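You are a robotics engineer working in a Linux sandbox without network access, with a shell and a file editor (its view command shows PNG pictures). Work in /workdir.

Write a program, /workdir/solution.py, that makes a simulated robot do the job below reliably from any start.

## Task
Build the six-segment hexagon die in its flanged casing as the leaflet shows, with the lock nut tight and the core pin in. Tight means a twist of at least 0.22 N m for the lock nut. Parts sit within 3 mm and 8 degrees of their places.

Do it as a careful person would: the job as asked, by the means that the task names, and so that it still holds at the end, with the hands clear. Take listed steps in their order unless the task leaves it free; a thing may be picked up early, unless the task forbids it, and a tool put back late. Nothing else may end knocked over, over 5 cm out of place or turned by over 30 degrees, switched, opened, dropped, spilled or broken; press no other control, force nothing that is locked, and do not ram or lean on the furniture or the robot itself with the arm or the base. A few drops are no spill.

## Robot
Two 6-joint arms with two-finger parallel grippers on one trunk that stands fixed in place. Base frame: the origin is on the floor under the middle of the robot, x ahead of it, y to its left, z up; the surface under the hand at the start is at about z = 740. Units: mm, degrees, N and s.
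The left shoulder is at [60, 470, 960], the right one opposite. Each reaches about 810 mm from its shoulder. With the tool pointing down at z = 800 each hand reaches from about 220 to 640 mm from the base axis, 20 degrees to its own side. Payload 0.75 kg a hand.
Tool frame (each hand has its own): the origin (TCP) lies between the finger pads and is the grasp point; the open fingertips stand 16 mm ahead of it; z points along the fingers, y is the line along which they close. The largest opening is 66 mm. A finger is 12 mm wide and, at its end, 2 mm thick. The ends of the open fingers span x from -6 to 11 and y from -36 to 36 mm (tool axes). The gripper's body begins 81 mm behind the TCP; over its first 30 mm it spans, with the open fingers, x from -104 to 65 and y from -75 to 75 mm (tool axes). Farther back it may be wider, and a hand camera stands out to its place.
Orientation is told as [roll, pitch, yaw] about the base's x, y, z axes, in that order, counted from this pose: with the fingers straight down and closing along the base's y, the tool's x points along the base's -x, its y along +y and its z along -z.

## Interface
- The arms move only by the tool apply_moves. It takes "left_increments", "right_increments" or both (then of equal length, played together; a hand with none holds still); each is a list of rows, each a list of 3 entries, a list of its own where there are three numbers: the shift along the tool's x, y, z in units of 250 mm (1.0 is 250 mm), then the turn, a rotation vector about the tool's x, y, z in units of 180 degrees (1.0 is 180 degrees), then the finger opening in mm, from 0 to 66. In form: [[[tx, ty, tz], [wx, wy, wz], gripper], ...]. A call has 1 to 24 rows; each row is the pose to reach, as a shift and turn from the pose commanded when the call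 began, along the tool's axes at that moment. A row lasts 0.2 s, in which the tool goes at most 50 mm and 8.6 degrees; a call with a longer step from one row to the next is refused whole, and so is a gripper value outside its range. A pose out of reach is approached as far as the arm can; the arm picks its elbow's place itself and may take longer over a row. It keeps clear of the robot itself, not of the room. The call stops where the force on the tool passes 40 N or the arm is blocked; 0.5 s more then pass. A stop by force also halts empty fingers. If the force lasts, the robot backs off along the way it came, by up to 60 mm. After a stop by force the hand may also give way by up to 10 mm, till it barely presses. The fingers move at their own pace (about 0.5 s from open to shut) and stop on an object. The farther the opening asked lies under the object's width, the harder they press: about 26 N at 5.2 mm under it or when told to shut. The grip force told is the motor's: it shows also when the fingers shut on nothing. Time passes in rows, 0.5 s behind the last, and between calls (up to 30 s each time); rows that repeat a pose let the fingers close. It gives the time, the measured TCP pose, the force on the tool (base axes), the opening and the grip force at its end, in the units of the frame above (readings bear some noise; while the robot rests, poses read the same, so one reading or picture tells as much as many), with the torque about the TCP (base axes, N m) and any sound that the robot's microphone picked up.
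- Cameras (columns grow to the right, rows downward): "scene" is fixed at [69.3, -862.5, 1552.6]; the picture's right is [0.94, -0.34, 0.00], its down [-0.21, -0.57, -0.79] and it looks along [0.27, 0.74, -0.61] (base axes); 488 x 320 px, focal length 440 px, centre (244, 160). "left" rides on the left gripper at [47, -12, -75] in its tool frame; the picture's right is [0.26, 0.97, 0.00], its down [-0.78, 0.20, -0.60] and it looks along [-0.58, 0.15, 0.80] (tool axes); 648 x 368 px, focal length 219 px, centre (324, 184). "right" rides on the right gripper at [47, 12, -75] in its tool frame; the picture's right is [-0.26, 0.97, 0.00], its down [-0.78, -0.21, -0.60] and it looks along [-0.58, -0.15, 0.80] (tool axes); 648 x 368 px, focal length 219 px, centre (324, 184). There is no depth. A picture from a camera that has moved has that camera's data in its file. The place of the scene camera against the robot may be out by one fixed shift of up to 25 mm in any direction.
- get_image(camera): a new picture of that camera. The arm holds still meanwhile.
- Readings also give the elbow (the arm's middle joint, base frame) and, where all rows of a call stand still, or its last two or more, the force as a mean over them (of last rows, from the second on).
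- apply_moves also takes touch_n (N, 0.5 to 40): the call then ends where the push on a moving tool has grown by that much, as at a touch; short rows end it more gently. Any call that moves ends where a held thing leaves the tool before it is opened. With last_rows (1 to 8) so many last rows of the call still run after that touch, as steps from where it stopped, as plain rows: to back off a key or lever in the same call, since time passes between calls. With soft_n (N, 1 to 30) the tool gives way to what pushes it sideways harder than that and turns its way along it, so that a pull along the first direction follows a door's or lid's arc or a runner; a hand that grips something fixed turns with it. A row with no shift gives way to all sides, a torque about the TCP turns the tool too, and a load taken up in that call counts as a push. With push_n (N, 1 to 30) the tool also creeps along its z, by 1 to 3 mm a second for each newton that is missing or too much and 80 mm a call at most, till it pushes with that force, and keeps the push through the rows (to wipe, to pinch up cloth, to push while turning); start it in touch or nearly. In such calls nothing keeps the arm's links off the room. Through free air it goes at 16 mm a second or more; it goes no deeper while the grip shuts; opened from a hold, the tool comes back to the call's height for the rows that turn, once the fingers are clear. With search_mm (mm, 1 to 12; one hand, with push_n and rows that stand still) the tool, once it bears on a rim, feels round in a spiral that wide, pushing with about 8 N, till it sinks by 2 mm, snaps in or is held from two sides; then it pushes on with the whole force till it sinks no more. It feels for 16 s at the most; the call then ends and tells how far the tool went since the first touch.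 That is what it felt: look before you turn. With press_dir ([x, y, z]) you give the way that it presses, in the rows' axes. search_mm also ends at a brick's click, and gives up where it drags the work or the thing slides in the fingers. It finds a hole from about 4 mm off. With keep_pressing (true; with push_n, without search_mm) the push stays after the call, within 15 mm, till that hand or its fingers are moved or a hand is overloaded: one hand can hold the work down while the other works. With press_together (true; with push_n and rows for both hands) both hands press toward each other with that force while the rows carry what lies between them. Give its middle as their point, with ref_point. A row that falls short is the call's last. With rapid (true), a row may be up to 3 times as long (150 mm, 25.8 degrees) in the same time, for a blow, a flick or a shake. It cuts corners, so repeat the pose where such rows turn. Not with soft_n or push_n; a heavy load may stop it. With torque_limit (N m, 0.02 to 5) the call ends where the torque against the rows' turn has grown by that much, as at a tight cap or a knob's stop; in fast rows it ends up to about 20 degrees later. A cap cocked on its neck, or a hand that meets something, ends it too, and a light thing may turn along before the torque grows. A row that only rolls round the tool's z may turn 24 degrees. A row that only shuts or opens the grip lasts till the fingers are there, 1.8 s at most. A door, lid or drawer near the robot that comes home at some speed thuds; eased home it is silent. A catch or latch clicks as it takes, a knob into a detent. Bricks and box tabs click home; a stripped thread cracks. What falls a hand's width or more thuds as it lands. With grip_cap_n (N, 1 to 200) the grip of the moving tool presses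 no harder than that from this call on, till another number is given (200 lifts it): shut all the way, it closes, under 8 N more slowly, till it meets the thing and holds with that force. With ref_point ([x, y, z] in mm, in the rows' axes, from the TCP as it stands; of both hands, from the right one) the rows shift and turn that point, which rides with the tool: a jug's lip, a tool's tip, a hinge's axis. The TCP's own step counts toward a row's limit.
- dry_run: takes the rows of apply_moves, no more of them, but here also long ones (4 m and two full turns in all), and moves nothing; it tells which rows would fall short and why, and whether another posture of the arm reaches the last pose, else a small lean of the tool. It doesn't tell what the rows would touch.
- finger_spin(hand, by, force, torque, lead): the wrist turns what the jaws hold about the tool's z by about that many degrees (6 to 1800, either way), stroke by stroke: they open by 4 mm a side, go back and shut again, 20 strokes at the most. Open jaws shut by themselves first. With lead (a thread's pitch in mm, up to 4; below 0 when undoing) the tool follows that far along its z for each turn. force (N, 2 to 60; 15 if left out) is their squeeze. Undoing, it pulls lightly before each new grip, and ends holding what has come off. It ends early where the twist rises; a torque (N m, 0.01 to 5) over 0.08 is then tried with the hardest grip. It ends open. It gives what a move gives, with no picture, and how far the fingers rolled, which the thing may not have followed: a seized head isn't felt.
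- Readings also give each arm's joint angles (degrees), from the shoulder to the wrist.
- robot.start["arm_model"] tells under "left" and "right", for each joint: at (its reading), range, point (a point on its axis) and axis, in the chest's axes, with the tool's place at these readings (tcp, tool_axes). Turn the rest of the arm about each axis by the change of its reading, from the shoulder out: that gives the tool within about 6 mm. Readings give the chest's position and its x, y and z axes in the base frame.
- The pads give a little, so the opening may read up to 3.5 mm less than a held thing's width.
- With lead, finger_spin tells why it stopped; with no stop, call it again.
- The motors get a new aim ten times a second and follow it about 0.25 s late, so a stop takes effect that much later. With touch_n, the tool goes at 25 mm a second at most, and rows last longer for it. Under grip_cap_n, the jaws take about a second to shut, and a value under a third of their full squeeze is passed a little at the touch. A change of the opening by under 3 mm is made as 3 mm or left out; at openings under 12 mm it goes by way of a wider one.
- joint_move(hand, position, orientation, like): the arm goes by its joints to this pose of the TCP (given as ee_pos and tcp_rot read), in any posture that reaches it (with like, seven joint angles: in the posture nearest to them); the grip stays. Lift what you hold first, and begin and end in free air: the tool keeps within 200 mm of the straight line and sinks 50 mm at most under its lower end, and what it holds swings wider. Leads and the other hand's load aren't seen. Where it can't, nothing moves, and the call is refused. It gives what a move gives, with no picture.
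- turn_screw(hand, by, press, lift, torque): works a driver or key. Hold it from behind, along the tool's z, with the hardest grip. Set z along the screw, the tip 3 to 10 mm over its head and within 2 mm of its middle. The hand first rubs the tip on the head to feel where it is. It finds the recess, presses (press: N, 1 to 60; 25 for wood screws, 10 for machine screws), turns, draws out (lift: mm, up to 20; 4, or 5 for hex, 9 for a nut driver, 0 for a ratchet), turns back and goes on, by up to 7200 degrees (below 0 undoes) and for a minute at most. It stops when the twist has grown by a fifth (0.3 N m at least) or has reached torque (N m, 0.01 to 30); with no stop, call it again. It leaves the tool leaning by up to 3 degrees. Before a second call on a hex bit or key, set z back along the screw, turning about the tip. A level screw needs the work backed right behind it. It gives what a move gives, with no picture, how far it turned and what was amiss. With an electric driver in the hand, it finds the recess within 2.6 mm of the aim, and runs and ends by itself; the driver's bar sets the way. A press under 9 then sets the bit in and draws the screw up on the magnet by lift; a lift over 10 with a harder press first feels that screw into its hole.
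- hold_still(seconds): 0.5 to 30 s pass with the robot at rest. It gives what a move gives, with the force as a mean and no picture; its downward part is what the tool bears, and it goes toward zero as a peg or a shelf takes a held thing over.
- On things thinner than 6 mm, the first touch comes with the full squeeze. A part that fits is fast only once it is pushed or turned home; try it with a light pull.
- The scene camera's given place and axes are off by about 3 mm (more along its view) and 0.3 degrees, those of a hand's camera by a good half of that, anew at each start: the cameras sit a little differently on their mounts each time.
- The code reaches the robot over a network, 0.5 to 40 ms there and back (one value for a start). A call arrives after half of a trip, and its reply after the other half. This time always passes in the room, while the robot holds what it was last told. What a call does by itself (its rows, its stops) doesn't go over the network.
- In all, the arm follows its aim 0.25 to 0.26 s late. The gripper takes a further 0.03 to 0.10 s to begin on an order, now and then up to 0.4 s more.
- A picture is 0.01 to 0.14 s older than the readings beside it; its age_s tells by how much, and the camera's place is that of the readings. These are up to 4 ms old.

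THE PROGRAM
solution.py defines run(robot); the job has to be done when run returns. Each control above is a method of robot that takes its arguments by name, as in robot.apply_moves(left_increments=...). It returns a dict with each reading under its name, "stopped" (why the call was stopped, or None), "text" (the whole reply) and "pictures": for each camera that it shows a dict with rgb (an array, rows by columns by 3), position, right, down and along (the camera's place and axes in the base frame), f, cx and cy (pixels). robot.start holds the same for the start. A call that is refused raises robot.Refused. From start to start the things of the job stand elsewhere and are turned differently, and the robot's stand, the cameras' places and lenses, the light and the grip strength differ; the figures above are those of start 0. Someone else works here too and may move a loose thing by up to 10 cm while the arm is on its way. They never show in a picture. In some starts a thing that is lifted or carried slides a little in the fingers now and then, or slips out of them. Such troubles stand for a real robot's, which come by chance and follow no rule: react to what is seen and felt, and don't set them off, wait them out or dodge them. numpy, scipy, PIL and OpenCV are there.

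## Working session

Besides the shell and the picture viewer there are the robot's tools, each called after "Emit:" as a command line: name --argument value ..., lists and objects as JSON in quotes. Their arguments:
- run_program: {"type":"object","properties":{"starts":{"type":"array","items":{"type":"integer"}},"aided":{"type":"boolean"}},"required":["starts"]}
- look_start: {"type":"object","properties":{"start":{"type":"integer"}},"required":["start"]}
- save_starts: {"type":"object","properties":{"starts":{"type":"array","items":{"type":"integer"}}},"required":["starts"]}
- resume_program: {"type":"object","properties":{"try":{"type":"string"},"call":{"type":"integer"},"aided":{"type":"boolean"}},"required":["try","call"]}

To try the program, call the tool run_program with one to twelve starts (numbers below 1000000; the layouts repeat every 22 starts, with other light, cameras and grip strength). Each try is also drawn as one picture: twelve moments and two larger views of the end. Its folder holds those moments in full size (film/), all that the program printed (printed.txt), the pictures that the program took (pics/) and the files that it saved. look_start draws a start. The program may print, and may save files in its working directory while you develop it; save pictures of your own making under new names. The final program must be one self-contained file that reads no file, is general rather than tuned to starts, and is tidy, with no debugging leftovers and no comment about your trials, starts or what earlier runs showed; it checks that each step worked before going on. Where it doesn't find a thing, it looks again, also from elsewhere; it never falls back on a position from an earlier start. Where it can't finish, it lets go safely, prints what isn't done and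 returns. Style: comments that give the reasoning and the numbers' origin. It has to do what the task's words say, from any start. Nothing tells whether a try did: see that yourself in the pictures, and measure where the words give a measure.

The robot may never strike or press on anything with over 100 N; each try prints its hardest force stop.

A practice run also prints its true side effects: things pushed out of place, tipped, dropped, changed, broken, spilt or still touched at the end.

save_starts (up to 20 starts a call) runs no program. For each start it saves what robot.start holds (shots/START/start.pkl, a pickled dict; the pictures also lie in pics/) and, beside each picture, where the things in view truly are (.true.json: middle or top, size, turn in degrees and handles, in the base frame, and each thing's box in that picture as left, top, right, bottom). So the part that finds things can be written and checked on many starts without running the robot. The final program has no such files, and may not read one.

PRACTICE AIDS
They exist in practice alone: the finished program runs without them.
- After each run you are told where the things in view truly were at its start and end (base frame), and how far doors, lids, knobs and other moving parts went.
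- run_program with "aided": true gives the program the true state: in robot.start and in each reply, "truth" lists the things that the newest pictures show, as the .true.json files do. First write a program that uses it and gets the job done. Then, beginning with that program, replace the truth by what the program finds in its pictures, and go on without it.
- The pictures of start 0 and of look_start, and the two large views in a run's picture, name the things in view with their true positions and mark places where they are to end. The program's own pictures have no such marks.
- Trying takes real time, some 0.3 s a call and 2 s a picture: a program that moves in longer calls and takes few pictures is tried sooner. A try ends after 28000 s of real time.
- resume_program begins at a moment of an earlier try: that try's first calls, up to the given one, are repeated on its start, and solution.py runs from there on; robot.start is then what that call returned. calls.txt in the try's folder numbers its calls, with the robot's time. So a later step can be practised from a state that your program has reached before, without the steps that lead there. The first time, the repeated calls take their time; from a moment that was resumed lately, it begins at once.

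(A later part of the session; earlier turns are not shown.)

```bash
cd /workdir && cat src/30_shapes.py src/40_view.py
```

```text
# ---------------------------------------------------------------------------- shapes

def polygon(corners, radius, first=0.0):
    angles = (first + np.arange(corners) * 360 / corners) * RAD
    return radius * np.c_[np.cos(angles), np.sin(angles)]


def circle(diameter):
    return polygon(48, diameter / 2)


def hexagon(across_flats):
    return polygon(6, across_flats / np.sqrt(3), 30)


def oblong(x, y):
    return np.array([[-x, -y], [x, -y], [x, y], [-x, y]]) / 2


def level(outline, z):
    return np.c_[outline, np.full(len(outline), float(z))]


class Shape:
    """A part as a camera sees it: points along its edges, and convex cells that may hide them.

    `solids` and `hollows` are stacks of (height, outline); the origin is the middle of the foot.
    The shape looks the same after a turn by `period`. Below the height `dark`, a hollow shows no edges.
    """

    def __init__(self, solids, hollows=(), period=360, dark=0):
        self.period, self.cells, self.views, edges = period, [], {}, []
        for stack, sign in [(s, 1) for s in solids] + [(h, -1) for h in hollows]:
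            rims = [level(outline, z) for z, outline in stack]
            for rim in rims:
                edges += [(a, b, 0 * a, 0 * a) for a, b in zip(rim, np.roll(rim, -1, 0)) if sign > 0 or a[2] >= dark]
            for low, high in zip(rims, rims[1:]):
                faces = np.cross(np.roll(low, -1, 0) - low, high - low)
                faces /= norm(faces, axis=1)[:, None]
                self.cells.append((np.r_[faces, [-UP, UP]], np.r_[(faces * low).sum(1), -low[0, 2], high[0, 2]], sign))
                for a, b, m, n in zip(low, high, faces, np.roll(faces, 1, 0)):
                    smooth = m @ n > .97        # such an edge shows only as part of the outline
                    edges += [(a, b, m * smooth, n * smooth)] * bool(sign > 0 or a[2] >= dark)
        rows = []
        for a, b, m, n in edges:
            count = int(round(norm(b - a) / 1.3)) or int(a[2] == b[2])
            rows += [(a + (b - a) * (k + .5) / count, (b - a) / count, m, n) for k in range(count)]
        self.points, self.tangents, self.faces, self.next_faces = np.array(rows).transpose(1, 0, 2)
        self.hull = np.concatenate([level(outline, z) for stack in solids for z, outline in stack])
        self.height = self.hull[:, 2].max()
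        self.middle = (self.hull.min(0) + self.hull.max(0)) / 2
        self.radius = norm(self.hull - self.middle, axis=1).max()

    def hides(self, points, eye):
        """Whether the lines from these points to the eye pass through the material."""
        rays, inside = eye - points, 0
        for faces, offsets, sign in self.cells:
            rate = rays @ faces.T
            reach = (offsets - points @ faces.T) / np.where(np.abs(rate) < 1e-9, 1e-9, rate)
            leave = np.where(rate > -1e-9, reach, 1).min(1, initial=1)
            enter = np.where(rate > -1e-9, 0, reach).max(1, initial=0)
            inside = inside + sign * np.maximum(leave - enter, 0)
        return inside * norm(rays, axis=1) > .4

    def edges(self, eye):
        """The edge points and their tangents that are in sight of the eye."""
        rays = eye - self.points
        i = np.flatnonzero((rays * self.faces).sum(1) * (rays * self.next_faces).sum(1) <= 0)
        i = i[~self.hides(self.points[i], eye)]
        return self.points[i], self.tangents[i]

    def sketch(self, eye):
        """About 60 of those points, remembered for each direction of view."""
        way = (eye - self.middle) / norm(eye - self.middle)
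        key = tuple(np.rint(way * 8))
        if key not in self.views:
            points, tangents = self.edges(self.middle + 250 * np.array(key) / norm(key))
            weight = np.cumsum(norm(np.cross(tangents, way), axis=1))
            i = np.unique(np.searchsorted(weight, (np.arange(60) + .5) / 60 * weight[-1]))
            self.views[key] = points[i], tangents[i]
        return self.views[key]


# The parts' sizes were measured in the hand cameras' pictures. A small chamfer shows as one edge.
SEGMENT_SEAT = 12.9                 # from the die's axis to the middle of a seated segment
HOLE_FLOOR, POCKET_FLOOR, BOSS_TOP = 8.0, 22.0, 34.0
WEDGE = np.array([[-5.95, -3.7], [5.95, -10.6], [5.95, 10.6], [-5.95, 3.7]])     # the die's axis lies along -x
FLANGE = np.r_[polygon(72, 46, 2.5)[np.abs(polygon(72, 46, 2.5)[:, 1]) < 28], oblong(71.2, 58.3)]
FLANGE = FLANGE[np.argsort(np.arctan2(FLANGE[:, 1], FLANGE[:, 0]))]
SHAPES = {
    "casing": Shape([[(0, FLANGE), (21.6, FLANGE)], [(21.6, circle(50)), (33, circle(50)), (BOSS_TOP, circle(48.3))]],
                    [[(21.5, hexagon(39)), (BOSS_TOP, hexagon(39))], [(HOLE_FLOOR, hexagon(14.8)), (21.5, hexagon(14.8))]], 180),
    "ejector": Shape([[(.6, hexagon(13.4)), (37.4, hexagon(13.4))]], [[(.6, circle(6.4)), (37.4, circle(6.4))]], 60),
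    "segment": Shape([[(.55, WEDGE), (27.45, WEDGE)]]),
    "ring": Shape([[(0, circle(49)), (16, circle(49))]], [[(0, hexagon(39.2)), (16, hexagon(39.2))]], 60),
    "nut": Shape([[(0, circle(58)), (30, circle(58))]],
                 [[(0, circle(51)), (24, circle(51))], [(24, circle(25)), (30, circle(25))]], 0, 25),
    "pin": Shape([[(0, circle(6)), (53, circle(6))], [(53, circle(12)), (66, circle(12))]], period=0),
    "block": Shape([[(0, oblong(98, 56)), (26, oblong(98, 56))]], period=180),
}

# A finger in the tool frame, its pad at y = 0 and its back towards +y: a wedge, and a bulge at its root.
FINGER = np.array([[-.9, -.2, 16.1], [8.4, -.2, 16.1], [-.9, 2.6, 16.1], [8.4, 2.6, 16.1],
                   [-27.8, 7.0, -60], [24.2, 7.0, -60], [24.2, 34.4, -60], [-27.8, 34.4, -60]])
FEELER = FINGER + [0, 0, 2] * (FINGER[:, 2:] > 0)       # the tips touch 2 mm ahead of what the camera shows of them
FINGER_ROOT = np.array([[x, y, z] for x in (-26, 23) for y, z in ((8, -45), (8, -75), (50, -75), (46, -48), (36, -38), (26, -38))], float)


def on_finger(points, side, opening):
    return (points + [0, opening / 2, 0]) * [1, side, 1]


# ---------------------------------------------------------------------------- pictures

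class View:
    """A hand camera's picture, and the arm's readings at that time."""

    def __init__(self, arm, picture):
        self.arm, self.q, self.opening = arm, arm.q.copy(), arm.opening
        self.wobble = np.zeros(6)       # the hand's pose beyond what the arm's errors explain
        self.f, self.centre = picture["f"], np.array([picture["cx"], picture["cy"]]) - .5
        self.take(picture["rgb"])
        self.update()
        self.cover()

    def take(self, rgb):
        self.rgb, self.size = rgb, np.array(rgb.shape[1::-1])
        # The root evens out the grain, and lets edges on dark parts count.
        self.tone = cv2.GaussianBlur(16 * np.sqrt(rgb.astype(np.float32) + 6), (0, 0), .6)

    def cover(self):
        """Marks the pixels that the fingers take up, and the picture's rim."""
        self.covered, self.marks = np.zeros(self.rgb.shape[:2], np.uint8), None
        for side in (1, -1):
            for hull in (FINGER, FINGER_ROOT):
                pixels = self.pixels(apply(inverse(self.arm.mount), on_finger(hull, side, self.opening)))
                cv2.fillConvexPoly(self.covered, cv2.convexHull(np.rint(pixels).astype(np.int32)), 1)
        self.covered = cv2.dilate(self.covered, np.ones((5, 5), np.uint8))
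        self.covered[[0, 1, 2, -3, -2, -1]] = self.covered[:, [0, 1, 2, -3, -2, -1]] = 1

    def update(self):
        self.tool = self.arm.true_pose(self.q, wobble=self.wobble)
        self.T = self.tool @ self.arm.mount

    def pixels(self, points):
        """Projects points given in the camera's frame."""
        return points[..., :2] / np.maximum(points[..., 2:], 1) * self.f + self.centre

    def at(self, pixels):
        """Index of these pixels in the picture; those outside fall on its rim, which is covered."""
        i = np.rint(np.clip(pixels, 0, self.size - 1)).astype(int)
        return i[..., 1], i[..., 0]

    def spot(self, points):
        return self.at(self.pixels(apply(inverse(self.T), points)))

    def sees(self, points, within=480):
        return (self.covered[self.spot(points)] == 0) & (norm(points - self.T[:3, 3], axis=-1) < within)

    def project_edges(self, points, tangents):
        """Pixels, normals and lengths in the picture of edge points given in the camera's frame."""
        pixels = self.pixels(points)
        along = self.pixels(points + tangents / 2) - self.pixels(points - tangents / 2)
        length = norm(along, axis=-1) + 1e-9
        return pixels, along[..., ::-1] * [1, -1] / length[..., None], length

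    def crossings(self, pixels, normals, reach):
        """Along each normal, the offsets of the picture's edges and their weights (0 to 1)."""
        offsets = np.arange(-reach - 1, reach + 1.01, .5)
        profile = 0
        for shift, share in ((-1.3, .3), (0, .4), (1.3, .3)):
            line = (pixels + shift * normals[:, ::-1] * [-1, 1])[:, None] + normals[:, None] * offsets[:, None]
            profile = profile + share * cv2.remap(self.tone, line.astype(np.float32), None, cv2.INTER_CUBIC,
                                                  borderMode=cv2.BORDER_REPLICATE)
        slope = norm(profile[:, 2:] - profile[:, :-2], axis=2)
        a, b, c = slope[:, :-2], slope[:, 1:-1], slope[:, 2:]
        peak = (b > a) & (b >= c)
        return (offsets[2:-2] + .25 * peak * (a - c) / np.minimum(a - 2 * b + c, -1e-6),
                peak * b * b / (b * b + 12 ** 2))       # grain alone gives slopes of about 4

    def edge_marks(self):
        """For eight directions, how much more of an edge runs that way at each pixel than the other ways."""
        if self.marks is None:
            soft = cv2.GaussianBlur(self.tone, (0, 0), .7)
            dx, dy = cv2.Sobel(soft, -1, 1, 0) / 8, cv2.Sobel(soft, -1, 0, 1) / 8
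            xx, xy, yy = (dx * dx).sum(2), (dx * dy).sum(2), (dy * dy).sum(2)
            turns = np.arange(8, dtype=np.float32)[:, None, None] * np.pi / 4
            across = np.maximum((xx - yy) * np.cos(turns) + 2 * xy * np.sin(turns), 0)
            marks = across / (xx + yy + 8 ** 2)
            self.marks = ((marks - .5 * marks.mean(0)) * (self.covered == 0)).astype(np.float16)
            self.near_edges = cv2.blur(marks.max(0) * (self.covered == 0), (17, 17)) > .1
        return self.marks

    def tally(self, points, tangents, shifts):
        """For edge points moved by each shift: the sum of the marks they meet, and how many are in sight."""
        T = inverse(self.T)
        points, moves = apply(T, points), (shifts @ T[:3, :3].T).astype(np.float32)[:, None]
        normals = self.project_edges(points + moves.mean(0), tangents @ T[:3, :3].T)[1]
        ways = np.rint(heading(normals) / 22.5).astype(int) % 8
        rows, columns = self.at(self.pixels(points.astype(np.float32) + moves))
        return np.array([self.edge_marks()[ways, rows, columns].sum(1, dtype=np.float32),
                         (self.covered[rows, columns] == 0).sum(1)])

    def busy(self):
        """The pixels that have edges within a part's width."""
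        self.edge_marks()
        return self.near_edges

    def hues(self):
        """Green over red and green over blue, as logarithms, and the logarithm of the brightness."""
        logs = np.log(cv2.GaussianBlur(self.rgb.astype(np.float32), (0, 0), 1) + 8)
        return logs[..., 1] - logs[..., 0], logs[..., 1] - logs[..., 2], logs.mean(2)

    def mat(self):
        """The pixels of the green mat: large smooth patches of its hue, which lies 0.15 from grey."""
        red, blue, light = self.hues()
        slope = np.hypot(cv2.Sobel(light, -1, 1, 0), cv2.Sobel(light, -1, 0, 1)) / 8
        like = (np.hypot(red - self.arm.green[0], blue - self.arm.green[1]) < .06) & (slope < .035) & (light > 4)
        like &= self.covered == 0
        _, labels, stats, _ = cv2.connectedComponentsWithStats(like.astype(np.uint8), connectivity=4)
        return (stats[:, cv2.CC_STAT_AREA] > 1000)[labels] & like

    def islands(self):
        """Rays (in the camera's frame) to whatever stands free on the mat, and its solid angles."""
        things = cv2.erode((~self.mat() | (self.covered > 0)).astype(np.uint8), np.ones((3, 3), np.uint8))
        count, labels, stats, middles = cv2.connectedComponentsWithStats(things)
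        keep = np.setdiff1d(np.flatnonzero(stats[:, cv2.CC_STAT_AREA] > 30), np.r_[0, labels[self.covered > 0]])
        rays = np.c_[(middles[keep] - self.centre) / self.f, np.ones(len(keep))]
        length = norm(rays, axis=1)
        return rays / length[:, None], stats[keep, cv2.CC_STAT_AREA] / self.f ** 2 / length ** 3


def ground(T, rays, height=TABLE):
    """Where a camera's rays meet a level plane."""
    rays = rays @ T[:3, :3].T
    return T[:3, 3] + rays * ((height - T[2, 3]) / np.minimum(rays[..., 2:], -.05))


def fit_green(arm, views):
    """Each camera has its own colour cast. The mat's hue is the usual one in the middle of the bench."""
    spots = grid((280, -80), (540, 240), 4).reshape(-1, 3) + TABLE * UP
    hues = np.concatenate([np.dstack(view.hues()[:2])[view.spot(spots[view.sees(spots)])] for view in views])
    arm.green = np.median(hues, axis=0)


def fit_mount(arm, views):
    """Finds how the camera sits on the hand, from the outline of the open fingers.

    In the median of the views the fingers stay sharp and the room behind them is wiped out.
    """
    view = copy.copy(views[0])
    view.take(np.median([v.rgb for v in views], axis=0))
    points, tangents = [], []
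    for side in (1, -1):
        corners = on_finger(FINGER, side, view.opening)
        for a, b, shares in ((3, 6, (.04, .5)), (0, 4, (.04, .5)), (0, 1, (.2, .8))):
            tangents += [(corners[b] - corners[a]) / norm(corners[b] - corners[a])] * 14
            points += [corners[a] + (corners[b] - corners[a]) * f for f in np.linspace(*shares, 14)]

    def outline(x):
        T = inverse(arm.mount @ step_pose(x * [1.3, 1.3, 1.3, .1, .1, .1]))
        return view.project_edges(apply(T, points), tangents @ T[:3, :3].T)[:2]

    x = np.zeros(6)
    for reach in (12, 7, 4, 2):
        pixels, normals = outline(x)
        offsets, strengths = view.crossings(pixels, normals, reach)
        goal = pixels + normals * offsets[np.arange(len(pixels)), strengths.argmax(1), None]
        x = least_squares(lambda x: np.r_[np.arcsinh(((outline(x)[0] - goal) * normals).sum(1) / .3) / 2, x], x).x
    arm.mount = arm.mount @ step_pose(x * [1.3, 1.3, 1.3, .1, .1, .1])
    for view in views:
        view.update()
        view.cover()
```

```bash
cd /workdir && cat src/50_scene.py src/55_search.py
```

```text
# ---------------------------------------------------------------------------- where things are

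WOBBLE = np.array([.6, .6, .6, .15, .15, .15])      # of a hand's pose, from picture to picture
MISFIT = np.array([.15, .15, .15, .3, .3, .3])      # of a part's pose, however sharp the picture
ON_TABLE = np.array([4, 4, .1, .02, .02, 8])
CLOSE = (1.5, 1.2, 1, .7, .7)       # pixels within which edges draw a fit that starts from a fine search


def adjoint(T):
    """Turns a small step in the frame T into one in the frame that T is given in."""
    R, p = T[:3, :3], T[:3, 3]
    return np.block([[R, np.cross(p, R.T).T * RAD], [np.zeros((3, 3)), R]])


class Thing:
    """A part, with its pose relative to what carries it: the table (None), an arm or another part."""

    def __init__(self, kind, local, parent=None, shape=None):
        self.kind, self.local, self.parent = kind, local, parent
        self.shape = shape or SHAPES[kind]
        self.index = None               # of its pose among the scene's unknowns
        self.seat = None                # where it was put in the casing

    def pose(self, view=None):
        if self.parent is None:
            return self.local
        if isinstance(self.parent, Thing):
            return self.parent.pose(view) @ self.local
        return (view.tool if view and view.arm is self.parent else self.parent.true_pose()) @ self.local

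    def middle(self, view=None):
        return apply(self.pose(view), self.shape.middle)

    def corners(self):
        return apply(self.pose(), self.shape.hull)


class Scene:
    """One running estimate of the arms' errors and the parts' poses, with their joint covariance.

    A picture tells where a part's edges lie against the camera. The same parts seen from many
    postures thus tell the arms' errors too, which reach 35 mm at the fingertips.
    """

    def __init__(self, arms):
        self.arms, self.things = arms, []
        self.cov = np.diag(np.tile(ARM_SPREAD, len(arms)) ** 2)
        self.index = dict(zip(arms, np.arange(len(self.cov)).reshape(len(arms), -1)))

    def add(self, thing):
        self.things.append(thing)
        thing.index = len(self.cov) + np.arange(6)
        self.cov = np.pad(self.cov, (0, 6))
        self.put(thing, thing.local)
        return thing

    def put(self, thing, local, parent=None, spread=ON_TABLE, frame=None):
        """Starts a thing's estimate afresh."""
        thing.local, thing.parent = local, parent
        self.cov[thing.index] = self.cov[:, thing.index] = 0
        self.loosen(thing, spread, frame)

    def loosen(self, thing, spread, frame=None):
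        """Allows that the thing may have shifted by this much. The spread is along the axes of `frame`,
        a pose in the parent's frame; without one, along the parent's axes at the thing's own place."""
        A = adjoint(inverse(thing.local) @ (pose(thing.local[:3, 3]) if frame is None else frame)) * spread
        self.cov[np.ix_(thing.index, thing.index)] += A @ A.T

    def of_kind(self, kind):
        return [thing for thing in self.things if thing.kind == kind]

    def revise(self, thing, local, spread, frame=None):
        """A search has put the thing at `local`; the old estimate stays within the new one's doubt."""
        leap = pose_step(inverse(local) @ thing.local)
        thing.local = local
        self.loosen(thing, spread, frame)
        self.cov[np.ix_(thing.index, thing.index)] += np.outer(leap, leap)

    def family(self, thing):
        return [thing] + [other for other in self.things if other.parent is thing]

    def in_sight(self, view, thing):
        """The thing's edge points and tangents that the view should show, in the thing's frame."""
        T = inverse(view.T) @ thing.pose(view)
        middle = apply(T, thing.shape.middle)
        if not 20 < middle[2] < 450 or isinstance(thing.parent, Arm) and thing.parent is not view.arm:
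            return np.zeros((2, 0, 3))
        points, tangents = thing.shape.edges(inverse(T)[:3, 3])
        seen = apply(T, points)
        i = np.flatnonzero((seen[:, 2] > 20) & (view.covered[view.at(view.pixels(seen))] == 0))
        for other in self.things:
            back = inverse(other.pose(view)) @ view.T
            if other is not thing and len(i):
                there = apply(inverse(back), other.shape.middle)
                if norm(there - middle * (there @ middle) / (middle @ middle)) < other.shape.radius + thing.shape.radius:
                    i = i[~other.shape.hides(apply(back, seen[i]), back[:3, 3])]
        return points[i], tangents[i]

    @staticmethod
    def project(view, thing, points, tangents):
        T = inverse(view.T) @ thing.pose(view)
        return view.project_edges(apply(T, points), tangents @ T[:3, :3].T)

    def support(self, views, thing):
        """The share of the edges of a thing, and of the parts in it, that the pictures bear out. Each picture
        counts with the direction in which that share is least, so that a line on the bench passes for no part."""
        found, total, ways = 0, 20, polygon(12, 1)[:6].T
        for view in views:
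            edges = [self.project(view, part, *self.in_sight(view, part)) for part in self.family(thing)]
            pixels, normals, length = map(np.concatenate, zip(*edges))
            if len(pixels):
                offsets, strengths = view.crossings(pixels, normals, 2)
                shown, weights = (strengths * (np.abs(offsets) < 1.1)).max(1), length * (normals @ ways).T ** 2
                found += length.sum() * (weights @ shown / (weights.sum(1) + 1e-9)).min()
                total += length.sum()
        return found / total

    def likely_poses(self, views, thing, turn):
        """Tries a thing's edges, and those of the parts in it, at all places within 11 mm.
        Gives the three best; small shifts are the likelier."""
        shifts, centre = grid((-11.2, -11.2), (11.2, 11.2), .8).reshape(-1, 3), pose(thing.middle())
        yaws = np.arange(-turn, turn + 1, 2 if thing.shape.radius > 30 else 4)
        yaws = yaws if thing.shape.period or lies(thing.local) else np.zeros(1)
        moves = [centre @ pose(R=about(2, yaw)) @ inverse(centre) for yaw in yaws]
        tallies = np.zeros((2, len(yaws), len(shifts)))
        for view in views:
            edges = [(part.pose(), *self.in_sight(view, part)) for part in self.family(thing)]
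            points = np.concatenate([apply(T, points) for T, points, _ in edges])
            tangents = np.concatenate([tangents @ T[:3, :3].T for T, _, tangents in edges])
            some = slice(None, None, len(points) // 200 + 1)
            for k, T in enumerate(moves if len(points) else []):
                tallies[:, k] += view.tally(apply(T, points[some]), tangents[some] @ T[:3, :3].T, shifts)
        scores = tallies[0] / (tallies[1] + 25) - .004 * norm(shifts, axis=1) - .001 * np.abs(yaws)[:, None]
        poses = []
        for _ in range(3):
            k, i = np.unravel_index(scores.argmax(), scores.shape)
            poses.append(pose(shifts[i]) @ moves[k] @ thing.local)
            scores[:, norm(shifts - shifts[i], axis=1) < 1.7] = -1
        return poses

    def track(self, views, thing, spread, turn=16, others=()):
        """Fits a thing on the table, which may have been shifted, and its neighbours; gives its support.
        Bright metal hides some edges and mirrors others, so the best of several fits is kept.
        Quite `others` poses have to fit clearly better."""
        near = [t for t in self.things if norm(t.middle() - thing.middle()) < 150 and not isinstance(t.parent, Arm)]
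        fields = [(owner, name) for owners, name in ((self.arms, "errors"), (self.arms, "wobble"), (views, "wobble"),
                                                     (self.things, "local"), ([self], "cov")) for owner in owners]

        def state():
            return [getattr(*field).copy() for field in fields]

        def restore(values):
            for field, value in zip(fields, values):
                setattr(*field, value.copy())
            for view in views:
                view.update()

        before, place, fits = state(), thing.middle(), []
        likely = [thing.local] + self.likely_poses(views, thing, turn)
        for k, local in enumerate(likely + list(others)):
            restore(before)
            self.revise(thing, local, spread) if k < len(likely) else self.put(thing, local)
            self.adjust(views, near, CLOSE)
            support = self.support(views, thing)
            fits.append((support - .008 * norm(thing.middle() - place) - .08 * (k >= len(likely)), support, state()))
        _, support, best = max(fits, key=lambda fit: fit[0])
        restore(best)
        return support

    def adjust(self, views, things, widths=(2.5, 1.8, 1.3, 1, .7, .7), fresh=True):
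        """Fits the things' edges to the pictures. Each edge point is drawn to the picture's edges
        near it, within a width (in pixels) that narrows round by round. Only `fresh` pictures
        tell about the arms too; others have done so before."""
        n, errors = len(self.cov), len(ARM_SPREAD)
        prior = np.diag(np.r_[np.zeros(n), np.tile(WOBBLE ** -2, len(views))])
        prior[:n, :n] = np.linalg.inv(self.cov)
        total = np.zeros(len(prior))
        by_errors = [np.array([pose_step(inverse(v.tool) @ v.arm.true_pose(v.q, v.arm.errors + d, v.wobble))
                               for d in np.eye(errors) * .1]).T / .1 for v in views]
        edges = [[(thing, *self.in_sight(view, thing)) for thing in things] for view in views]
        for width in widths:
            fits = []
            for k, view in enumerate(views):
                for thing, points, tangents in edges[k]:
                    if len(points) < 8:
                        continue
                    T = inverse(view.T) @ thing.pose(view)
                    pixels, normals, length = self.project(view, thing, points, tangents)
                    M = np.zeros((6, len(prior)))       # how the unknowns move the thing against the camera
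                    M[:, thing.index] = np.eye(6)
                    if isinstance(thing.parent, Thing):
                        M[:, thing.parent.index] = adjoint(inverse(thing.local))
                    if fresh and thing.parent is not view.arm:
                        by_tool = -adjoint(inverse(thing.pose(view)) @ view.tool)
                        M[:, self.index[view.arm]] = by_tool @ by_errors[k]
                        M[:, n + 6 * k:n + 6 * k + 6] = by_tool
                    outward = (normals * (pixels - view.centre)).sum(1) / view.f
                    push = np.c_[normals, -outward] * view.f / apply(T, points)[:, 2:] @ T[:3, :3]
                    J = np.c_[push, np.cross(points, push) * RAD]
                    # The size of a small part in the fingers tells little about its distance.
                    ray = np.r_[inverse(T)[:3, 3] - thing.shape.middle, 0, 0, 0] * .5 / thing.shape.radius
                    misfit = np.diag(MISFIT ** 2) + np.outer(ray, ray) * (thing.parent is view.arm)
                    # Points count as independent, and good to 0.6 px, from 3 px apart.
                    fits.append((M, J, misfit, np.minimum(length / 3, 1) / .6 ** 2,
                                 *view.crossings(pixels, normals, np.ceil(2.5 * width + 1))))
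            step = np.zeros(len(prior))
            for _ in range(4):
                H, g = prior.copy(), -prior @ total
                for M, J, misfit, share, offsets, strengths in fits:
                    pull = strengths * np.exp(-.5 * ((offsets - (J @ (M @ step))[:, None]) / width) ** 2)
                    weight = share * pull.sum(1) / (pull.sum(1) + .25)
                    goal = (pull * offsets).sum(1) / (pull.sum(1) + 1e-9)
                    h = (J.T * weight) @ J
                    soften = M.T @ np.linalg.inv(np.eye(6) + h @ misfit)
                    H += soften @ h @ M
                    g += soften @ ((J.T * weight) @ goal)
                step = np.linalg.solve(H, g)
            total += step
            for arm in self.arms:
                arm.errors = arm.errors + step[self.index[arm]]
            for thing in self.things:
                thing.local = thing.local @ step_pose(step[thing.index])
            for k, view in enumerate(views):
                view.wobble += step[n + 6 * k:n + 6 * k + 6]
                view.update()
        for view in views:
            if np.array_equal(view.q, view.arm.q):
                view.arm.wobble = view.wobble.copy()
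        self.cov = np.linalg.inv(H)[:n, :n]
        self.cov = (self.cov + self.cov.T) / 2

    def rough_out(self, views):
        """A first estimate of the arms' errors: those at which the pictures agree best on where the
        islands on the mat lie, whose middles are about 14 mm above it. Gives those places.

        Which island is which is not known, so the fit is started from many guesses."""
        islands = [view.islands() for view in views]
        spread = np.kron(np.eye(len(self.arms)), np.diag(ARM_SPREAD)[:, :9])

        def places(x):
            errors = spread @ x
            return np.concatenate([ground(v.arm.true_pose(v.q, errors[self.index[v.arm]]) @ v.arm.mount, rays, TABLE + 14)
                                   for v, (rays, _) in zip(views, islands)])

        unit = np.eye(spread.shape[1])
        spots = places(0 * unit[0])
        shifts = np.stack([places(x) - spots for x in unit], -1)
        owner = np.repeat(np.arange(len(views)), [len(rays) for rays, _ in islands])
        distance = norm(spots - np.array([view.T[:3, 3] for view in views])[owner], axis=1)
        size = distance * np.sqrt(np.concatenate([area for _, area in islands]))
        size[(size < 14) | (distance > 450)] = np.nan
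        a, b = np.nonzero((owner[:, None] < owner) & (np.abs(np.log(size[:, None] / size)) < .35)
                          & (norm(spots[:, None] - spots, axis=2) < 90))
        gaps, J = spots[a] - spots[b], shifts[a] - shifts[b]
        x = np.random.default_rng(0).normal(size=(100, len(unit)))
        for width in (14, 14, 10, 10, 7, 7, 5, 5, 4, 4):
            fit = np.exp(-.5 * ((gaps + np.tensordot(x, J, (1, 2))) ** 2).sum(2) / width ** 2)
            H = np.tensordot(fit, J.transpose(0, 2, 1) @ J, 1) + unit * width ** 2
            x = -np.linalg.solve(H, (fit @ np.einsum("pi,pik->pk", gaps, J))[..., None])[..., 0]
        best = (fit.sum(1) - .25 * (x * x).sum(1)).argmax()
        for arm in self.arms:
            arm.errors = (spread @ x[best])[self.index[arm]]
        for view in views:
            view.update()
        spots, agreed = places(x[best]), []
        for i in a[np.argsort(-fit[best])][:(fit[best] > .1).sum()]:
            agreed += [spots[i]] * all(norm(spots[i] - spot) > 20 for spot in agreed)
        return agreed


# ---------------------------------------------------------------------------- finding parts

BENCH = np.array([[200.0, -440.0], [720.0, 520.0]])     # where a part within the arms' reach can be
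WANTED = {"casing": 1, "ejector": 1, "segment": 6, "ring": 1, "nut": 1, "pin": 1}
BRASS = ("ejector", "pin")
LEAFLET_WIDTH = 420.0
PIN_FOOT = 6.0                      # the pin's hole in the block ends so far above the table


def laid(kind, height, roll=0.0, tilt=90.0):
    """A part on its side with its middle at this height, rolled about its axis."""
    return pose(height * UP, about(1, tilt) @ about(2, roll)) @ pose(-SHAPES[kind].middle)


# The ways a part can lie on the table. A segment lies on its inner face, a flank or its outer face.
LYING = {
    "ejector": [laid("ejector", 6.7)],
    "segment": [laid("segment", 6, 180), laid("segment", 6.2, 120), laid("segment", 6)],
    "pin": [laid("pin", 4.9, tilt=86.8)],
}


def standing(x, y, yaw):
    return pose([x, y, TABLE], about(2, yaw))


def resting(kind, T):
    """The pose in which a part comes to rest that is let go at T."""
    rest = max([np.eye(4)] + LYING.get(kind, []), key=lambda rest: rest[2, :3] @ T[2, :3])
    turn = T[:3, :3] @ rest[:3, :3].T
    yaw = np.arctan2(turn[1, 0] - turn[0, 1], turn[0, 0] + turn[1, 1]) / RAD
    return standing(*apply(T, SHAPES[kind].middle)[:2], yaw) @ rest


def match(views, shape, poses, shifts, above=0.0):
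    """How well the views show the shape at each pose, moved by each shift; 0.25 and more is good.

    Only edges `above` the table count. Few visible edges lower the score.
    """
    tallies = np.zeros((2, len(poses), len(shifts)))
    centre = shifts.mean(0)
    middle = apply(poses[0], shape.middle) + centre
    probes = middle + np.r_[shifts[::7] - centre, np.eye(3) * shape.radius, -np.eye(3) * shape.radius]
    for view in views:
        distance = norm(middle - view.T[:3, 3])
        for k, T in enumerate(poses if distance < 480 and view.sees(probes, 600).any() else []):
            points, tangents = shape.sketch(apply(inverse(T), view.T[:3, 3] - centre))
            points = apply(T, points)
            high = points[:, 2] > TABLE + above - 1
            tallies[:, k] += min(1, (300 / distance) ** 2) * view.tally(points[high], tangents[high] @ T[:3, :3].T, shifts)
    return tallies[0] / (tallies[1] + 25)


def turns(shape, step):
    return np.arange(0, max(shape.period, 1), step)


def sweep(views, shape, rest, low, high, above=0.0, keep=4):
    """The best matches (score, pose) of a shape, posed as `rest` on the table, within a rectangle."""
    middle = np.r_[(low + high) / 2, TABLE + 14]
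    fine = .4 + .6 * all(norm(view.T[:3, 3] - middle) > 150 for view in views)      # close pictures need finer steps
    spots = grid(low, high, 2.5 * fine)
    yaws = turns(shape, (20 if shape.radius < 20 else 10) * fine) if rest[2, 2] > .99 else np.arange(0, 360, 12 * fine)
    poses = [standing(0, 0, yaw) @ rest for yaw in yaws]
    # Only where the views show some edges is it worth trying the shape.
    middles = spots + apply(poses[0], shape.middle)[2] * UP
    busy, seen = np.zeros((2,) + spots.shape[:2])
    for view in views:
        near = view.sees(middles)
        busy += near * view.busy()[view.spot(middles)]
        seen += near
    worth = maximum_filter(busy > .5 * seen, 13 if 25 < shape.radius < 45 else 3)
    scores = np.zeros((len(poses),) + worth.shape, np.float32)
    for i in range(0, worth.shape[0], 20):
        for j in range(0, worth.shape[1], 20):
            a, b = np.nonzero(worth[i:i + 20, j:j + 20])
            if len(a):
                scores[:, a + i, b + j] = match(views, shape, poses, spots[a + i, b + j], above)
    best = scores.max(0)
    peaks = np.argwhere((best == maximum_filter(best, 9)) & (best > .08))
    peaks = sorted(peaks.tolist(), key=lambda p: -best[p[0], p[1]])[:keep]
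    return [refine(views, shape, pose(spots[i, j]) @ poses[scores[:, i, j].argmax()], above) for i, j in peaks]


def refine(views, shape, T, above):
    """The best match (score, pose) between the steps of a sweep."""
    shifts = grid((-2.4, -2.4), (2.4, 2.4), .8).reshape(-1, 3)
    yaws = np.arange(-12, 13, 4) if shape.period or lies(T) else [0]
    poses = [pose(T[:3, 3], about(2, yaw) @ T[:3, :3]) for yaw in yaws]
    scores = match(views, shape, poses, shifts, above)
    k, i = np.unravel_index(scores.argmax(), scores.shape)
    return scores[k, i], pose(shifts[i]) @ poses[k]


def find_mat(views):
    """The green mat's outline, and the pose of the leaflet's lower edge (x points behind it):
    a line with green before it and none behind."""
    spots = grid((180, -440), (800, 560), 4) + TABLE * UP
    green, seen = np.zeros((2,) + spots.shape[:2])
    for view in views:
        near = view.sees(spots, 600)
        green += near * view.mat()[view.spot(spots)]
        seen += near
    green = (green / np.maximum(seen, 1)).astype(np.float32)
    _, labels, stats, _ = cv2.connectedComponentsWithStats((green > .5).astype(np.uint8))
    if len(stats) < 2:
        raise Trouble("the mat is not in sight")
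    mat = outline_of(spots[labels == 1 + stats[1:, cv2.CC_STAT_AREA].argmax()])
    along = np.arange(-LEAFLET_WIDTH / 2, LEAFLET_WIDTH / 2, 6)
    middles, best = grid((590, -200), (750, 330), 4).reshape(-1, 3), (-np.inf, None)
    for yaw in range(-20, 21):
        score = 0
        for ahead, weight in ((-6, 1), (6, -1), (20, -1)):
            line = middles[:, None] + np.c_[0 * along + ahead, along, 0 * along] @ about(2, yaw).T
            cells = ((line - spots[0, 0])[..., 1::-1] / 4).astype(np.float32)
            score = score + weight * cv2.remap(green, cells, None, cv2.INTER_LINEAR).mean(1)
        best = max(best, (score.max(), standing(*middles[score.argmax(), :2], yaw)), key=lambda b: b[0])
    return mat, best[1]


def leaflet_gap(leaflet, points):
    """How far these points stay clear of the leaflet, which leans back by 35 degrees."""
    x, y, z = apply(inverse(leaflet), points).T
    return np.maximum(z * np.sin(35 * RAD) - x * np.cos(35 * RAD), np.abs(y) - LEAFLET_WIDTH / 2 - 10)


def brassiness(views, shape, T):
    """The share of a shape's upper body that shows yellow or brown."""
    top = shape.hull[shape.hull[:, 2] == shape.height].mean(0)
    points = apply(T, top - np.linspace(1, 11, 6)[:, None] * UP + np.array([[2, 0, 0], [0, 2, 0], [-2, 0, 0], [0, -2, 0]])[:, None])
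    votes = [np.zeros(1)]
    for view in views:
        colours = np.log(view.rgb[view.spot(points)][view.sees(points, 400)] + 8.0)
        votes.append((colours[:, 0] - colours[:, 2] > .4) & (colours[:, 0] > colours[:, 1]))
    return np.concatenate(votes).mean()
```

```bash
cd /workdir && cat src/60_grips.py src/70_bench.py
```

```text
# ---------------------------------------------------------------------------- grips

def box(x, y, z):
    return np.array([[a, b, c] for a in x for b in y for c in z], float)


PAD = np.array([3.5, 0, 12])        # the point of the tool frame that the fingertips close on
# The gripper's body as the other hand's camera shows it: the fingers' rail, the camera, and a bracket.
BODY = [box((-22, 32), (-76, 76), (-81, -130)),
        np.array([[x, y, z] for x, z in ((30, -81), (47, -72), (66, -84), (66, -120), (30, -120)) for y in (-30, 30)], float),
        box((-105, -20), (-28, 28), (-100, -150))]
# For each part: the directions that the fingers may close along, the width there, the heights of the
# holds for carrying, that of the hold for building, and the most that the tool may lean in building.
# Ejector and segment are built in held so high that the fingers stay above what is in the casing already.
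HOLDS = {
    "casing": (range(0, 180, 15), 50, [31.5], 31.5, 0),
    "ejector": (range(0, 180, 60), 13, [27, 38], 33, 20),
    "segment": ([0], 12, [20, 27], 26.8, 10),
    "ring": (range(0, 180, 15), 49, [10.5], 10.5, 10),
    "nut": (range(0, 180, 15), 58, [18], 18, 0),
    "pin": ([90], 12, [61], 61, 55),
}
WEIGHTS = {"ejector": .4, "segment": .7, "ring": .7, "nut": 2.5, "pin": .3}     # N, from their volumes


def pinch(point, closing, lean, pad=PAD):
    """The tool's pose that closes on a point along this heading."""
    R = tool_axes(closing + 90, lean)
    return pose(point - R @ pad, R)


class Grip:
    """A way to hold a part: the tool's pose in the part's frame, the width between the pads, and
    the openings before and in the grip."""

    def __init__(self, tool, width, cost, room=16, shut=0):
        self.tool, self.width, self.cost = tool, width, cost
        self.opening, self.shut = min(round(width) + room, 66), shut


def grips(thing, purpose):
    """All grips to "build" with, "carry" or "slide" a part as it rests. A leaning tool reaches farther."""
    directions, width, heights, height, most = HOLDS[thing.kind]
    to_build = purpose == "build"
    if lies(thing.pose()):
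        return lying_grips(thing, purpose == "slide") if thing.kind == "pin" or not to_build else []
    ways = [(np.zeros(3), closing, width, 0) for closing in directions]
    if thing.kind == "segment" and not to_build:        # by one flank and the edge across from it
        ways += [(np.array([1.4, 2.65 * side, 0]), 60 * side, 18.4, .5) for side in (1, -1)]
    if thing.kind == "ejector" and not to_build:        # across its corners
        ways += [(np.zeros(3), closing + 30, 14.5, 1.5) for closing in directions]
    pad = PAD * [thing.kind != "nut", 1, 1]     # the nut must be on the axis that the wrist rolls about
    return [Grip(pinch(point + z * UP, closing + flip, lean, pad), width, cost + abs(lean) / 12 + k)
            for point, closing, width, cost in ways for flip in (0, 180)
            for k, z in enumerate([height] if to_build else heights)
            for lean in (range(-most, most + 1, 5) if to_build else range(-60, 61, 5))]


def lying_grips(thing, to_slide):
    """Level pinches with the fingertips close to the table. As the tool swings over, a pinch across
    the part stands it up, and one on its two ends rolls it. A segment squirts out of the first kind
    unless it lies on its inner face, with its widest edges on top; half shut, it will do for sliding."""
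    T, shape, ways, found = thing.pose(), thing.shape, [], []
    axis = heading(T[:3, 2])
    across = thing.corners() @ about(2, axis)[:, 1]
    if thing.kind != "segment" or T[2, 0] > .9:
        ways.append((apply(T, (shape.height - 8) * UP), axis + 90, np.ptp(across), 0))
    elif to_slide:
        aside = (across.max() + across.min()) / 2 - thing.middle() @ about(2, axis)[:, 1]
        ways.append((thing.middle() + aside * about(2, axis)[:, 1], axis + 90, np.ptp(across) - 1, np.ptp(across) - 5))
    if thing.kind != "pin":
        ways.append((thing.middle(), axis, shape.height, 0))
    for point, closing, width, shut in ways:
        for flip in (0, 180):
            for lean in range(-55, 56, 5):
                tool = pinch(point, closing + flip, lean)
                tool = raised(tool, TABLE + 1.3 - apply(tool, FEELER)[:, 2].min())
                found.append(Grip(inverse(T) @ tool, width, abs(lean) / 60, 12, shut))
    return found


def gripper(opening):
    """The gripper's convex pieces, as corners in the tool frame; the fingers come last."""
    return BODY + [on_finger(hull, side, opening) for hull in (FINGER_ROOT, FEELER) for side in (1, -1)]


@functools.lru_cache
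def gripper_faces(opening):
    return [ConvexHull(piece).equations for piece in gripper(opening)]


# ---------------------------------------------------------------------------- looking round

# Where the left hand takes the first pictures (x, y, z, yaw, lean); the right one mirrors it.
# Together they show each spot of the bench about five times, and the postures differ a lot,
# since that is what shows the arm's errors.
SURVEY = [(280, 320, 905, -80, 0), (420, 260, 930, 0, 5), (500, 150, 910, 60, -8), (410, 160, 910, 10, -10),
          (450, 120, 900, 5, 28), (435, 10, 900, -40, 42), (310, 10, 900, -85, -5), (280, 10, 900, -25, -5),
          (290, 150, 920, 0, -12)]
TALLEST = 72.0                      # the standing core pin; the kits beside the mat are no taller
# Shares of a part's edges that must show: to be found from afar, from close by, and to be still there.
SURE, SEEN, THERE = .56, .42, .28


class Bench:
    """The work place as the robot knows it: looking, searching and getting about."""

    def __init__(self, robot):
        self.robot = robot
        self.arms = [Arm(robot, "left"), Arm(robot, "right")]
        self.scene = Scene(self.arms)
        self.mat = self.leaflet = None
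        self.lost = []                  # parts that are not where they were thought to be
        self.busy = set(self.arms)      # the arms that are not parked
        self.mirages = []               # what looked like a part from afar and was none

    def look(self, arm):
        return View(arm, self.robot.get_image(camera=arm.name)["pictures"][arm.name])

    # -- getting about

    def tops(self, a, b, within):
        """Height of the tallest thing near the line from a to b."""
        top = TABLE + TALLEST * any(p[2] < TABLE + 120 and inside(self.mat, p) < -10 for p in (a, b))
        for thing in self.scene.things:
            if not isinstance(thing.parent, Arm) and off_line(thing.middle(), a, b) < within + thing.shape.radius:
                top = max(top, thing.corners()[:, 2].max())
        return top

    def over(self, arm, T, top):
        """T, raised till the hand and what it holds clear this height, and drawn in to be in reach."""
        points = np.concatenate(gripper(arm.grip) + [apply(t.local, t.shape.hull) for t in [arm.held] if t])
        lift = max(top + 16 - apply(T, points)[:, 2].min(), 0)
        inward = (arm.shoulder - T[:3, 3]) * [1, 1, 0]
        for back in range(0, 120, 6):
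            high = pose(lift * UP + back * inward / norm(inward)) @ T
            if arm.joints_for(high, 8) is not None:
                return high
        raise Trouble("out of the %s arm's reach" % arm.name)

    def travel(self, arm, T):
        """Up, across and down to T, with the other arm out of the way."""
        for other in self.busy - {arm}:
            self.park(other)
        self.busy.add(arm)
        now = arm.true_pose()
        top = self.tops(now[:3, 3], T[:3, 3], 75)
        for extra in range(0, 121, 15):     # as low as the gripper's body allows all along the way
            stops = [self.over(arm, P, top + extra) for P in (now, T)]
            way = [arm.true_pose(q) for q in arm.line(*map(arm.joints_for, stops))]
            if all(self.clearance(P, arm.grip, arm.held) > 12 for P in way):
                break
        for stop in stops + [T]:
            if norm(arm.miss(stop)) > (1 if stop is T else 6):
                arm.move(stop, 120 if arm.held else 200)

    def park(self, arm):
        """The hand waits high up at its own side."""
        if arm.true_pose()[2, 3] < TABLE + 120:
            arm.move(self.over(arm, arm.true_pose(), TABLE + 90))
        arm.move(pose([260, arm.side * 430, 1000], tool_axes(0)))
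        self.busy.discard(arm)

    def clearance(self, T, opening, but):
        """The gap between the gripper at T and the table, the leaflet and all things `but` one.
        The fingertips may come right down to the table."""
        pieces = [apply(T, piece) for piece in gripper(opening)]
        body = np.concatenate(pieces[:-2])
        gap = body[:, 2].min() - TABLE if pieces[-1][:, 2].min() > TABLE else 0
        if self.leaflet is not None:
            gap = min(gap, leaflet_gap(self.leaflet, np.concatenate(pieces)).min() - 5)
            off_mat = body[inside(self.mat, body) < -40]
            gap = min(gap, off_mat[:, 2].min(initial=np.inf) - TABLE - TALLEST + 10)
        points = [apply(inverse(T) @ t.pose(), t.shape.points[::4]) for t in self.scene.things
                  if t is not but and not isinstance(t.parent, Arm) and norm(t.middle() - T[:3, 3]) < 260]
        for faces in gripper_faces(opening) if points and gap > 0 else []:
            gap = min(gap, (np.concatenate(points) @ faces[:, :3].T + faces[:, 3]).max(1).min())
        return gap

    # -- looking

    def look_from(self, arm, T):
        self.travel(arm, T)
        if arm.grip < 66 and not arm.held:
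            arm.fingers(66)
        return self.look(arm)

    def survey(self, shift=0):
        poses = [(arm, pose([x - shift, arm.side * (y + shift), z], tool_axes(arm.side * (yaw + shift), lean)))
                 for arm in self.arms for x, y, z, yaw, lean in SURVEY]
        return [self.look_from(arm, T) for arm, T in poses if arm.joints_for(T, 10) is not None]

    def get_bearings(self):
        """Takes the first pictures; finds the cameras' mounts, the arms' errors and the parts."""
        for arm in self.arms:
            arm.resync()
            self.park(arm)
        views = self.survey()
        for arm in self.arms:
            fit_mount(arm, [view for view in views if view.arm is arm])
            fit_green(arm, [view for view in views if view.arm is arm])
        spots = self.scene.rough_out(views)
        self.mat, self.leaflet = find_mat(views)
        # The parts that stand free settle the arms' errors. The rest are then easier to see.
        windows = [(spot[:2] - 12, spot[:2] + 12, False, 1) for spot in spots]
        for groups in ([windows], [windows, [(*BENCH, False)]]):
            self.scene = Scene(self.arms)
            for group in groups:
                finds = [find for window in group for find in self.candidates(views, *window)]
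                for score, kind, T in sorted(finds, key=lambda find: -find[0]):
                    if score > .22 and self.is_news(kind, T):
                        self.scene.add(Thing(kind, T))
            self.scene.adjust(views, self.scene.things, (3, 2.5, 2, 1.6, 1.3, 1, .7, .7))
        self.scene.things = [thing for thing in self.scene.things if self.scene.support(views, thing) > SURE]
        self.mat, self.leaflet = find_mat(views)
        self.take_stock(views, *BENCH)

    def missing(self):
        return [kind for kind, count in WANTED.items() if len(self.scene.of_kind(kind)) < count]

    def is_news(self, kind, T):
        """Whether such a part is missing, and there is room for it at T."""
        find = Thing(kind, T)
        points = np.r_[find.corners(), [find.middle()]]
        in_block = kind == "pin" and not lies(T)
        for thing in self.scene.things:
            if thing.parent is None and not (in_block and thing.kind == "block") and (
                    inside(outline_of(thing.corners()), points).max() > 3 or inside(outline_of(points), thing.middle()) > 0):
                return False
        known = any(kind == other and norm(find.middle() - place) < 8 for other, place in self.mirages)
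        return kind in self.missing() and not known and leaflet_gap(self.leaflet, T[None, :3, 3])[0] > 5

    def candidates(self, views, low, high, lying, keep=6):
        """Matches (score, kind, pose) for the missing parts, standing or lying, within a rectangle."""
        found = []
        for kind in self.missing():
            shape, lift = SHAPES[kind], PIN_FOOT * (kind == "pin")
            for rest in LYING.get(kind, []) if lying else [pose(lift * UP)]:
                hidden = SHAPES["block"].height if lift and not lying else 0
                for score, T in sweep(views, shape, rest, low, high, hidden, keep + WANTED[kind] * (keep > 1)):
                    # Brass in the shade may look dark, but steel never looks yellow.
                    brass = brassiness(views, shape, T) > .4
                    found.append((score - .08 * (brass != (kind in BRASS)) * (1 + brass), kind, T))
        return found

    def take_stock(self, views, low, high):
        """Looks into the likeliest matches for the missing parts; most parts stand, so those come first."""
        finds = []
        for lying, least in ((False, .3), (True, .17)):
            finds = sorted(finds + self.candidates(views, low, high, lying), key=lambda find: -find[0])
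            for score, kind, T in [find for find in finds if self.is_news(*find[1:])][:12]:
                if score > least and self.is_news(kind, T):
                    self.inspect(views, self.scene.add(Thing(kind, T)))
        for pin in self.scene.of_kind("pin"):
            if pin.parent is None and not lies(pin.local) and not self.scene.of_kind("block"):
                self.find_block(views, pin)

    def find_block(self, views, pin):
        """The block is only in the way. The pin stands 21 mm off its middle."""
        shape, foot = SHAPES["block"], pin.local[:3, 3] * [1, 1, 0] + TABLE * UP
        poses = [pose(foot, about(2, yaw)) @ pose([-21, 0, 0]) for yaw in range(0, 360, 3)]
        scores = match(views, shape, poses, grid((-2, -2), (2, 2), 1).reshape(-1, 3)).max(1)
        self.scene.adjust(views, [self.scene.add(Thing("block", poses[scores.argmax()]))], fresh=False)

    def inspect(self, views, thing):
        """Keeps a find if these pictures leave no doubt; else closer ones tell what is there, if anything."""
        self.scene.adjust(views, [thing], fresh=False)
        support, place = self.scene.support(views, thing), thing.middle()
        if support > SURE and not lies(thing.local):
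            return
        close = self.look_at(place, 75, (0, 50, -50)) if support > .3 else []
        self.scene.things.remove(thing)
        finds = [find for lying in (False, True) for find in self.candidates(close, place[:2] - 15, place[:2] + 15, lying, 1)]
        for _, kind, T in sorted(finds, key=lambda find: -find[0])[:1]:
            if self.is_news(kind, T):
                find = self.scene.add(Thing(kind, T))
                if self.confirm(close, find) > SEEN:
                    return
                self.scene.things.remove(find)
        self.mirages.append((thing.kind, place))

    def look_at(self, point, distance, sides):
        """Pictures of a point from about this far before the fingers, from several sides."""
        views = []
        arm = min(self.arms, key=lambda arm: norm(point - arm.shoulder) + 40 * (arm not in self.busy) + 150 * bool(arm.held))
        for side in sides:
            for lean in range(0, 61, 10):
                outward = heading(point - arm.shoulder)
                R = about(2, outward) @ about(1, -lean) @ about(2, -side * arm.side * np.sign(outward * arm.side + .1)) @ DOWN
                T = pose(point + 20 * UP - distance * R[:, 2], R)
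                if arm.joints_for(T, 15) is not None and self.clearance(T, 66, None) > 12:
                    views.append(self.look_from(arm, T))
                    break
        return views

    def confirm(self, views, thing):
        """Fits a thing on the table to close pictures, and gives its support. A segment looks much the same
        when it is turned by 120 degrees or lies on another face, so those poses are tried too."""
        place, rests = thing.middle()[:2], ([np.eye(4)] + LYING["segment"]) * (thing.kind == "segment")
        others = [T for rest in rests for _, T in sweep(views, thing.shape, rest, place - 9, place + 9, keep=1)]
        return self.scene.track(views, thing, [1.5, 1.5, 0, 0, 0, 3], others=others)

    def forget(self, thing):
        """A part is not where it was thought to be. The casing is kept for the sake of what is in it."""
        self.lost.append((thing.kind, thing.middle() * [1, 1, 0] + TABLE * UP))
        if thing.kind != "casing":
            block = self.scene.of_kind("block") * (thing.kind == "pin" and thing.parent is None and not lies(thing.local))
            self.scene.things = [t for t in self.scene.things if t not in [thing] + block]

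    def search(self, kind, views, low, high):
        """Whether a part that has been moved, dropped or overlooked turns up in these pictures."""
        self.mirages = []
        if kind == "casing" and kind not in self.missing():
            return self.find_casing(views, low, high)
        self.scene.adjust(views, self.scene.things)
        self.take_stock(views, np.maximum(low, BENCH[0]), np.minimum(high, BENCH[1]))
        return kind not in self.missing()

    def find_casing(self, views, low, high):
        """Finds the casing again. Of its two ways round, that nearer to the last one is taken."""
        casing = self.scene.of_kind("casing")[0]
        before = casing.local
        for _, T in sweep(views, casing.shape, np.eye(4), low, high, keep=2):
            self.scene.put(casing, T @ pose(R=about(2, 180 * (T[:3, 0] @ before[:3, 0] < 0))))
            close = self.look_at(casing.middle(), 90, (0, 50))
            if close and self.confirm(close, casing) > SEEN:
                return True
        self.scene.put(casing, before)
        return False
```

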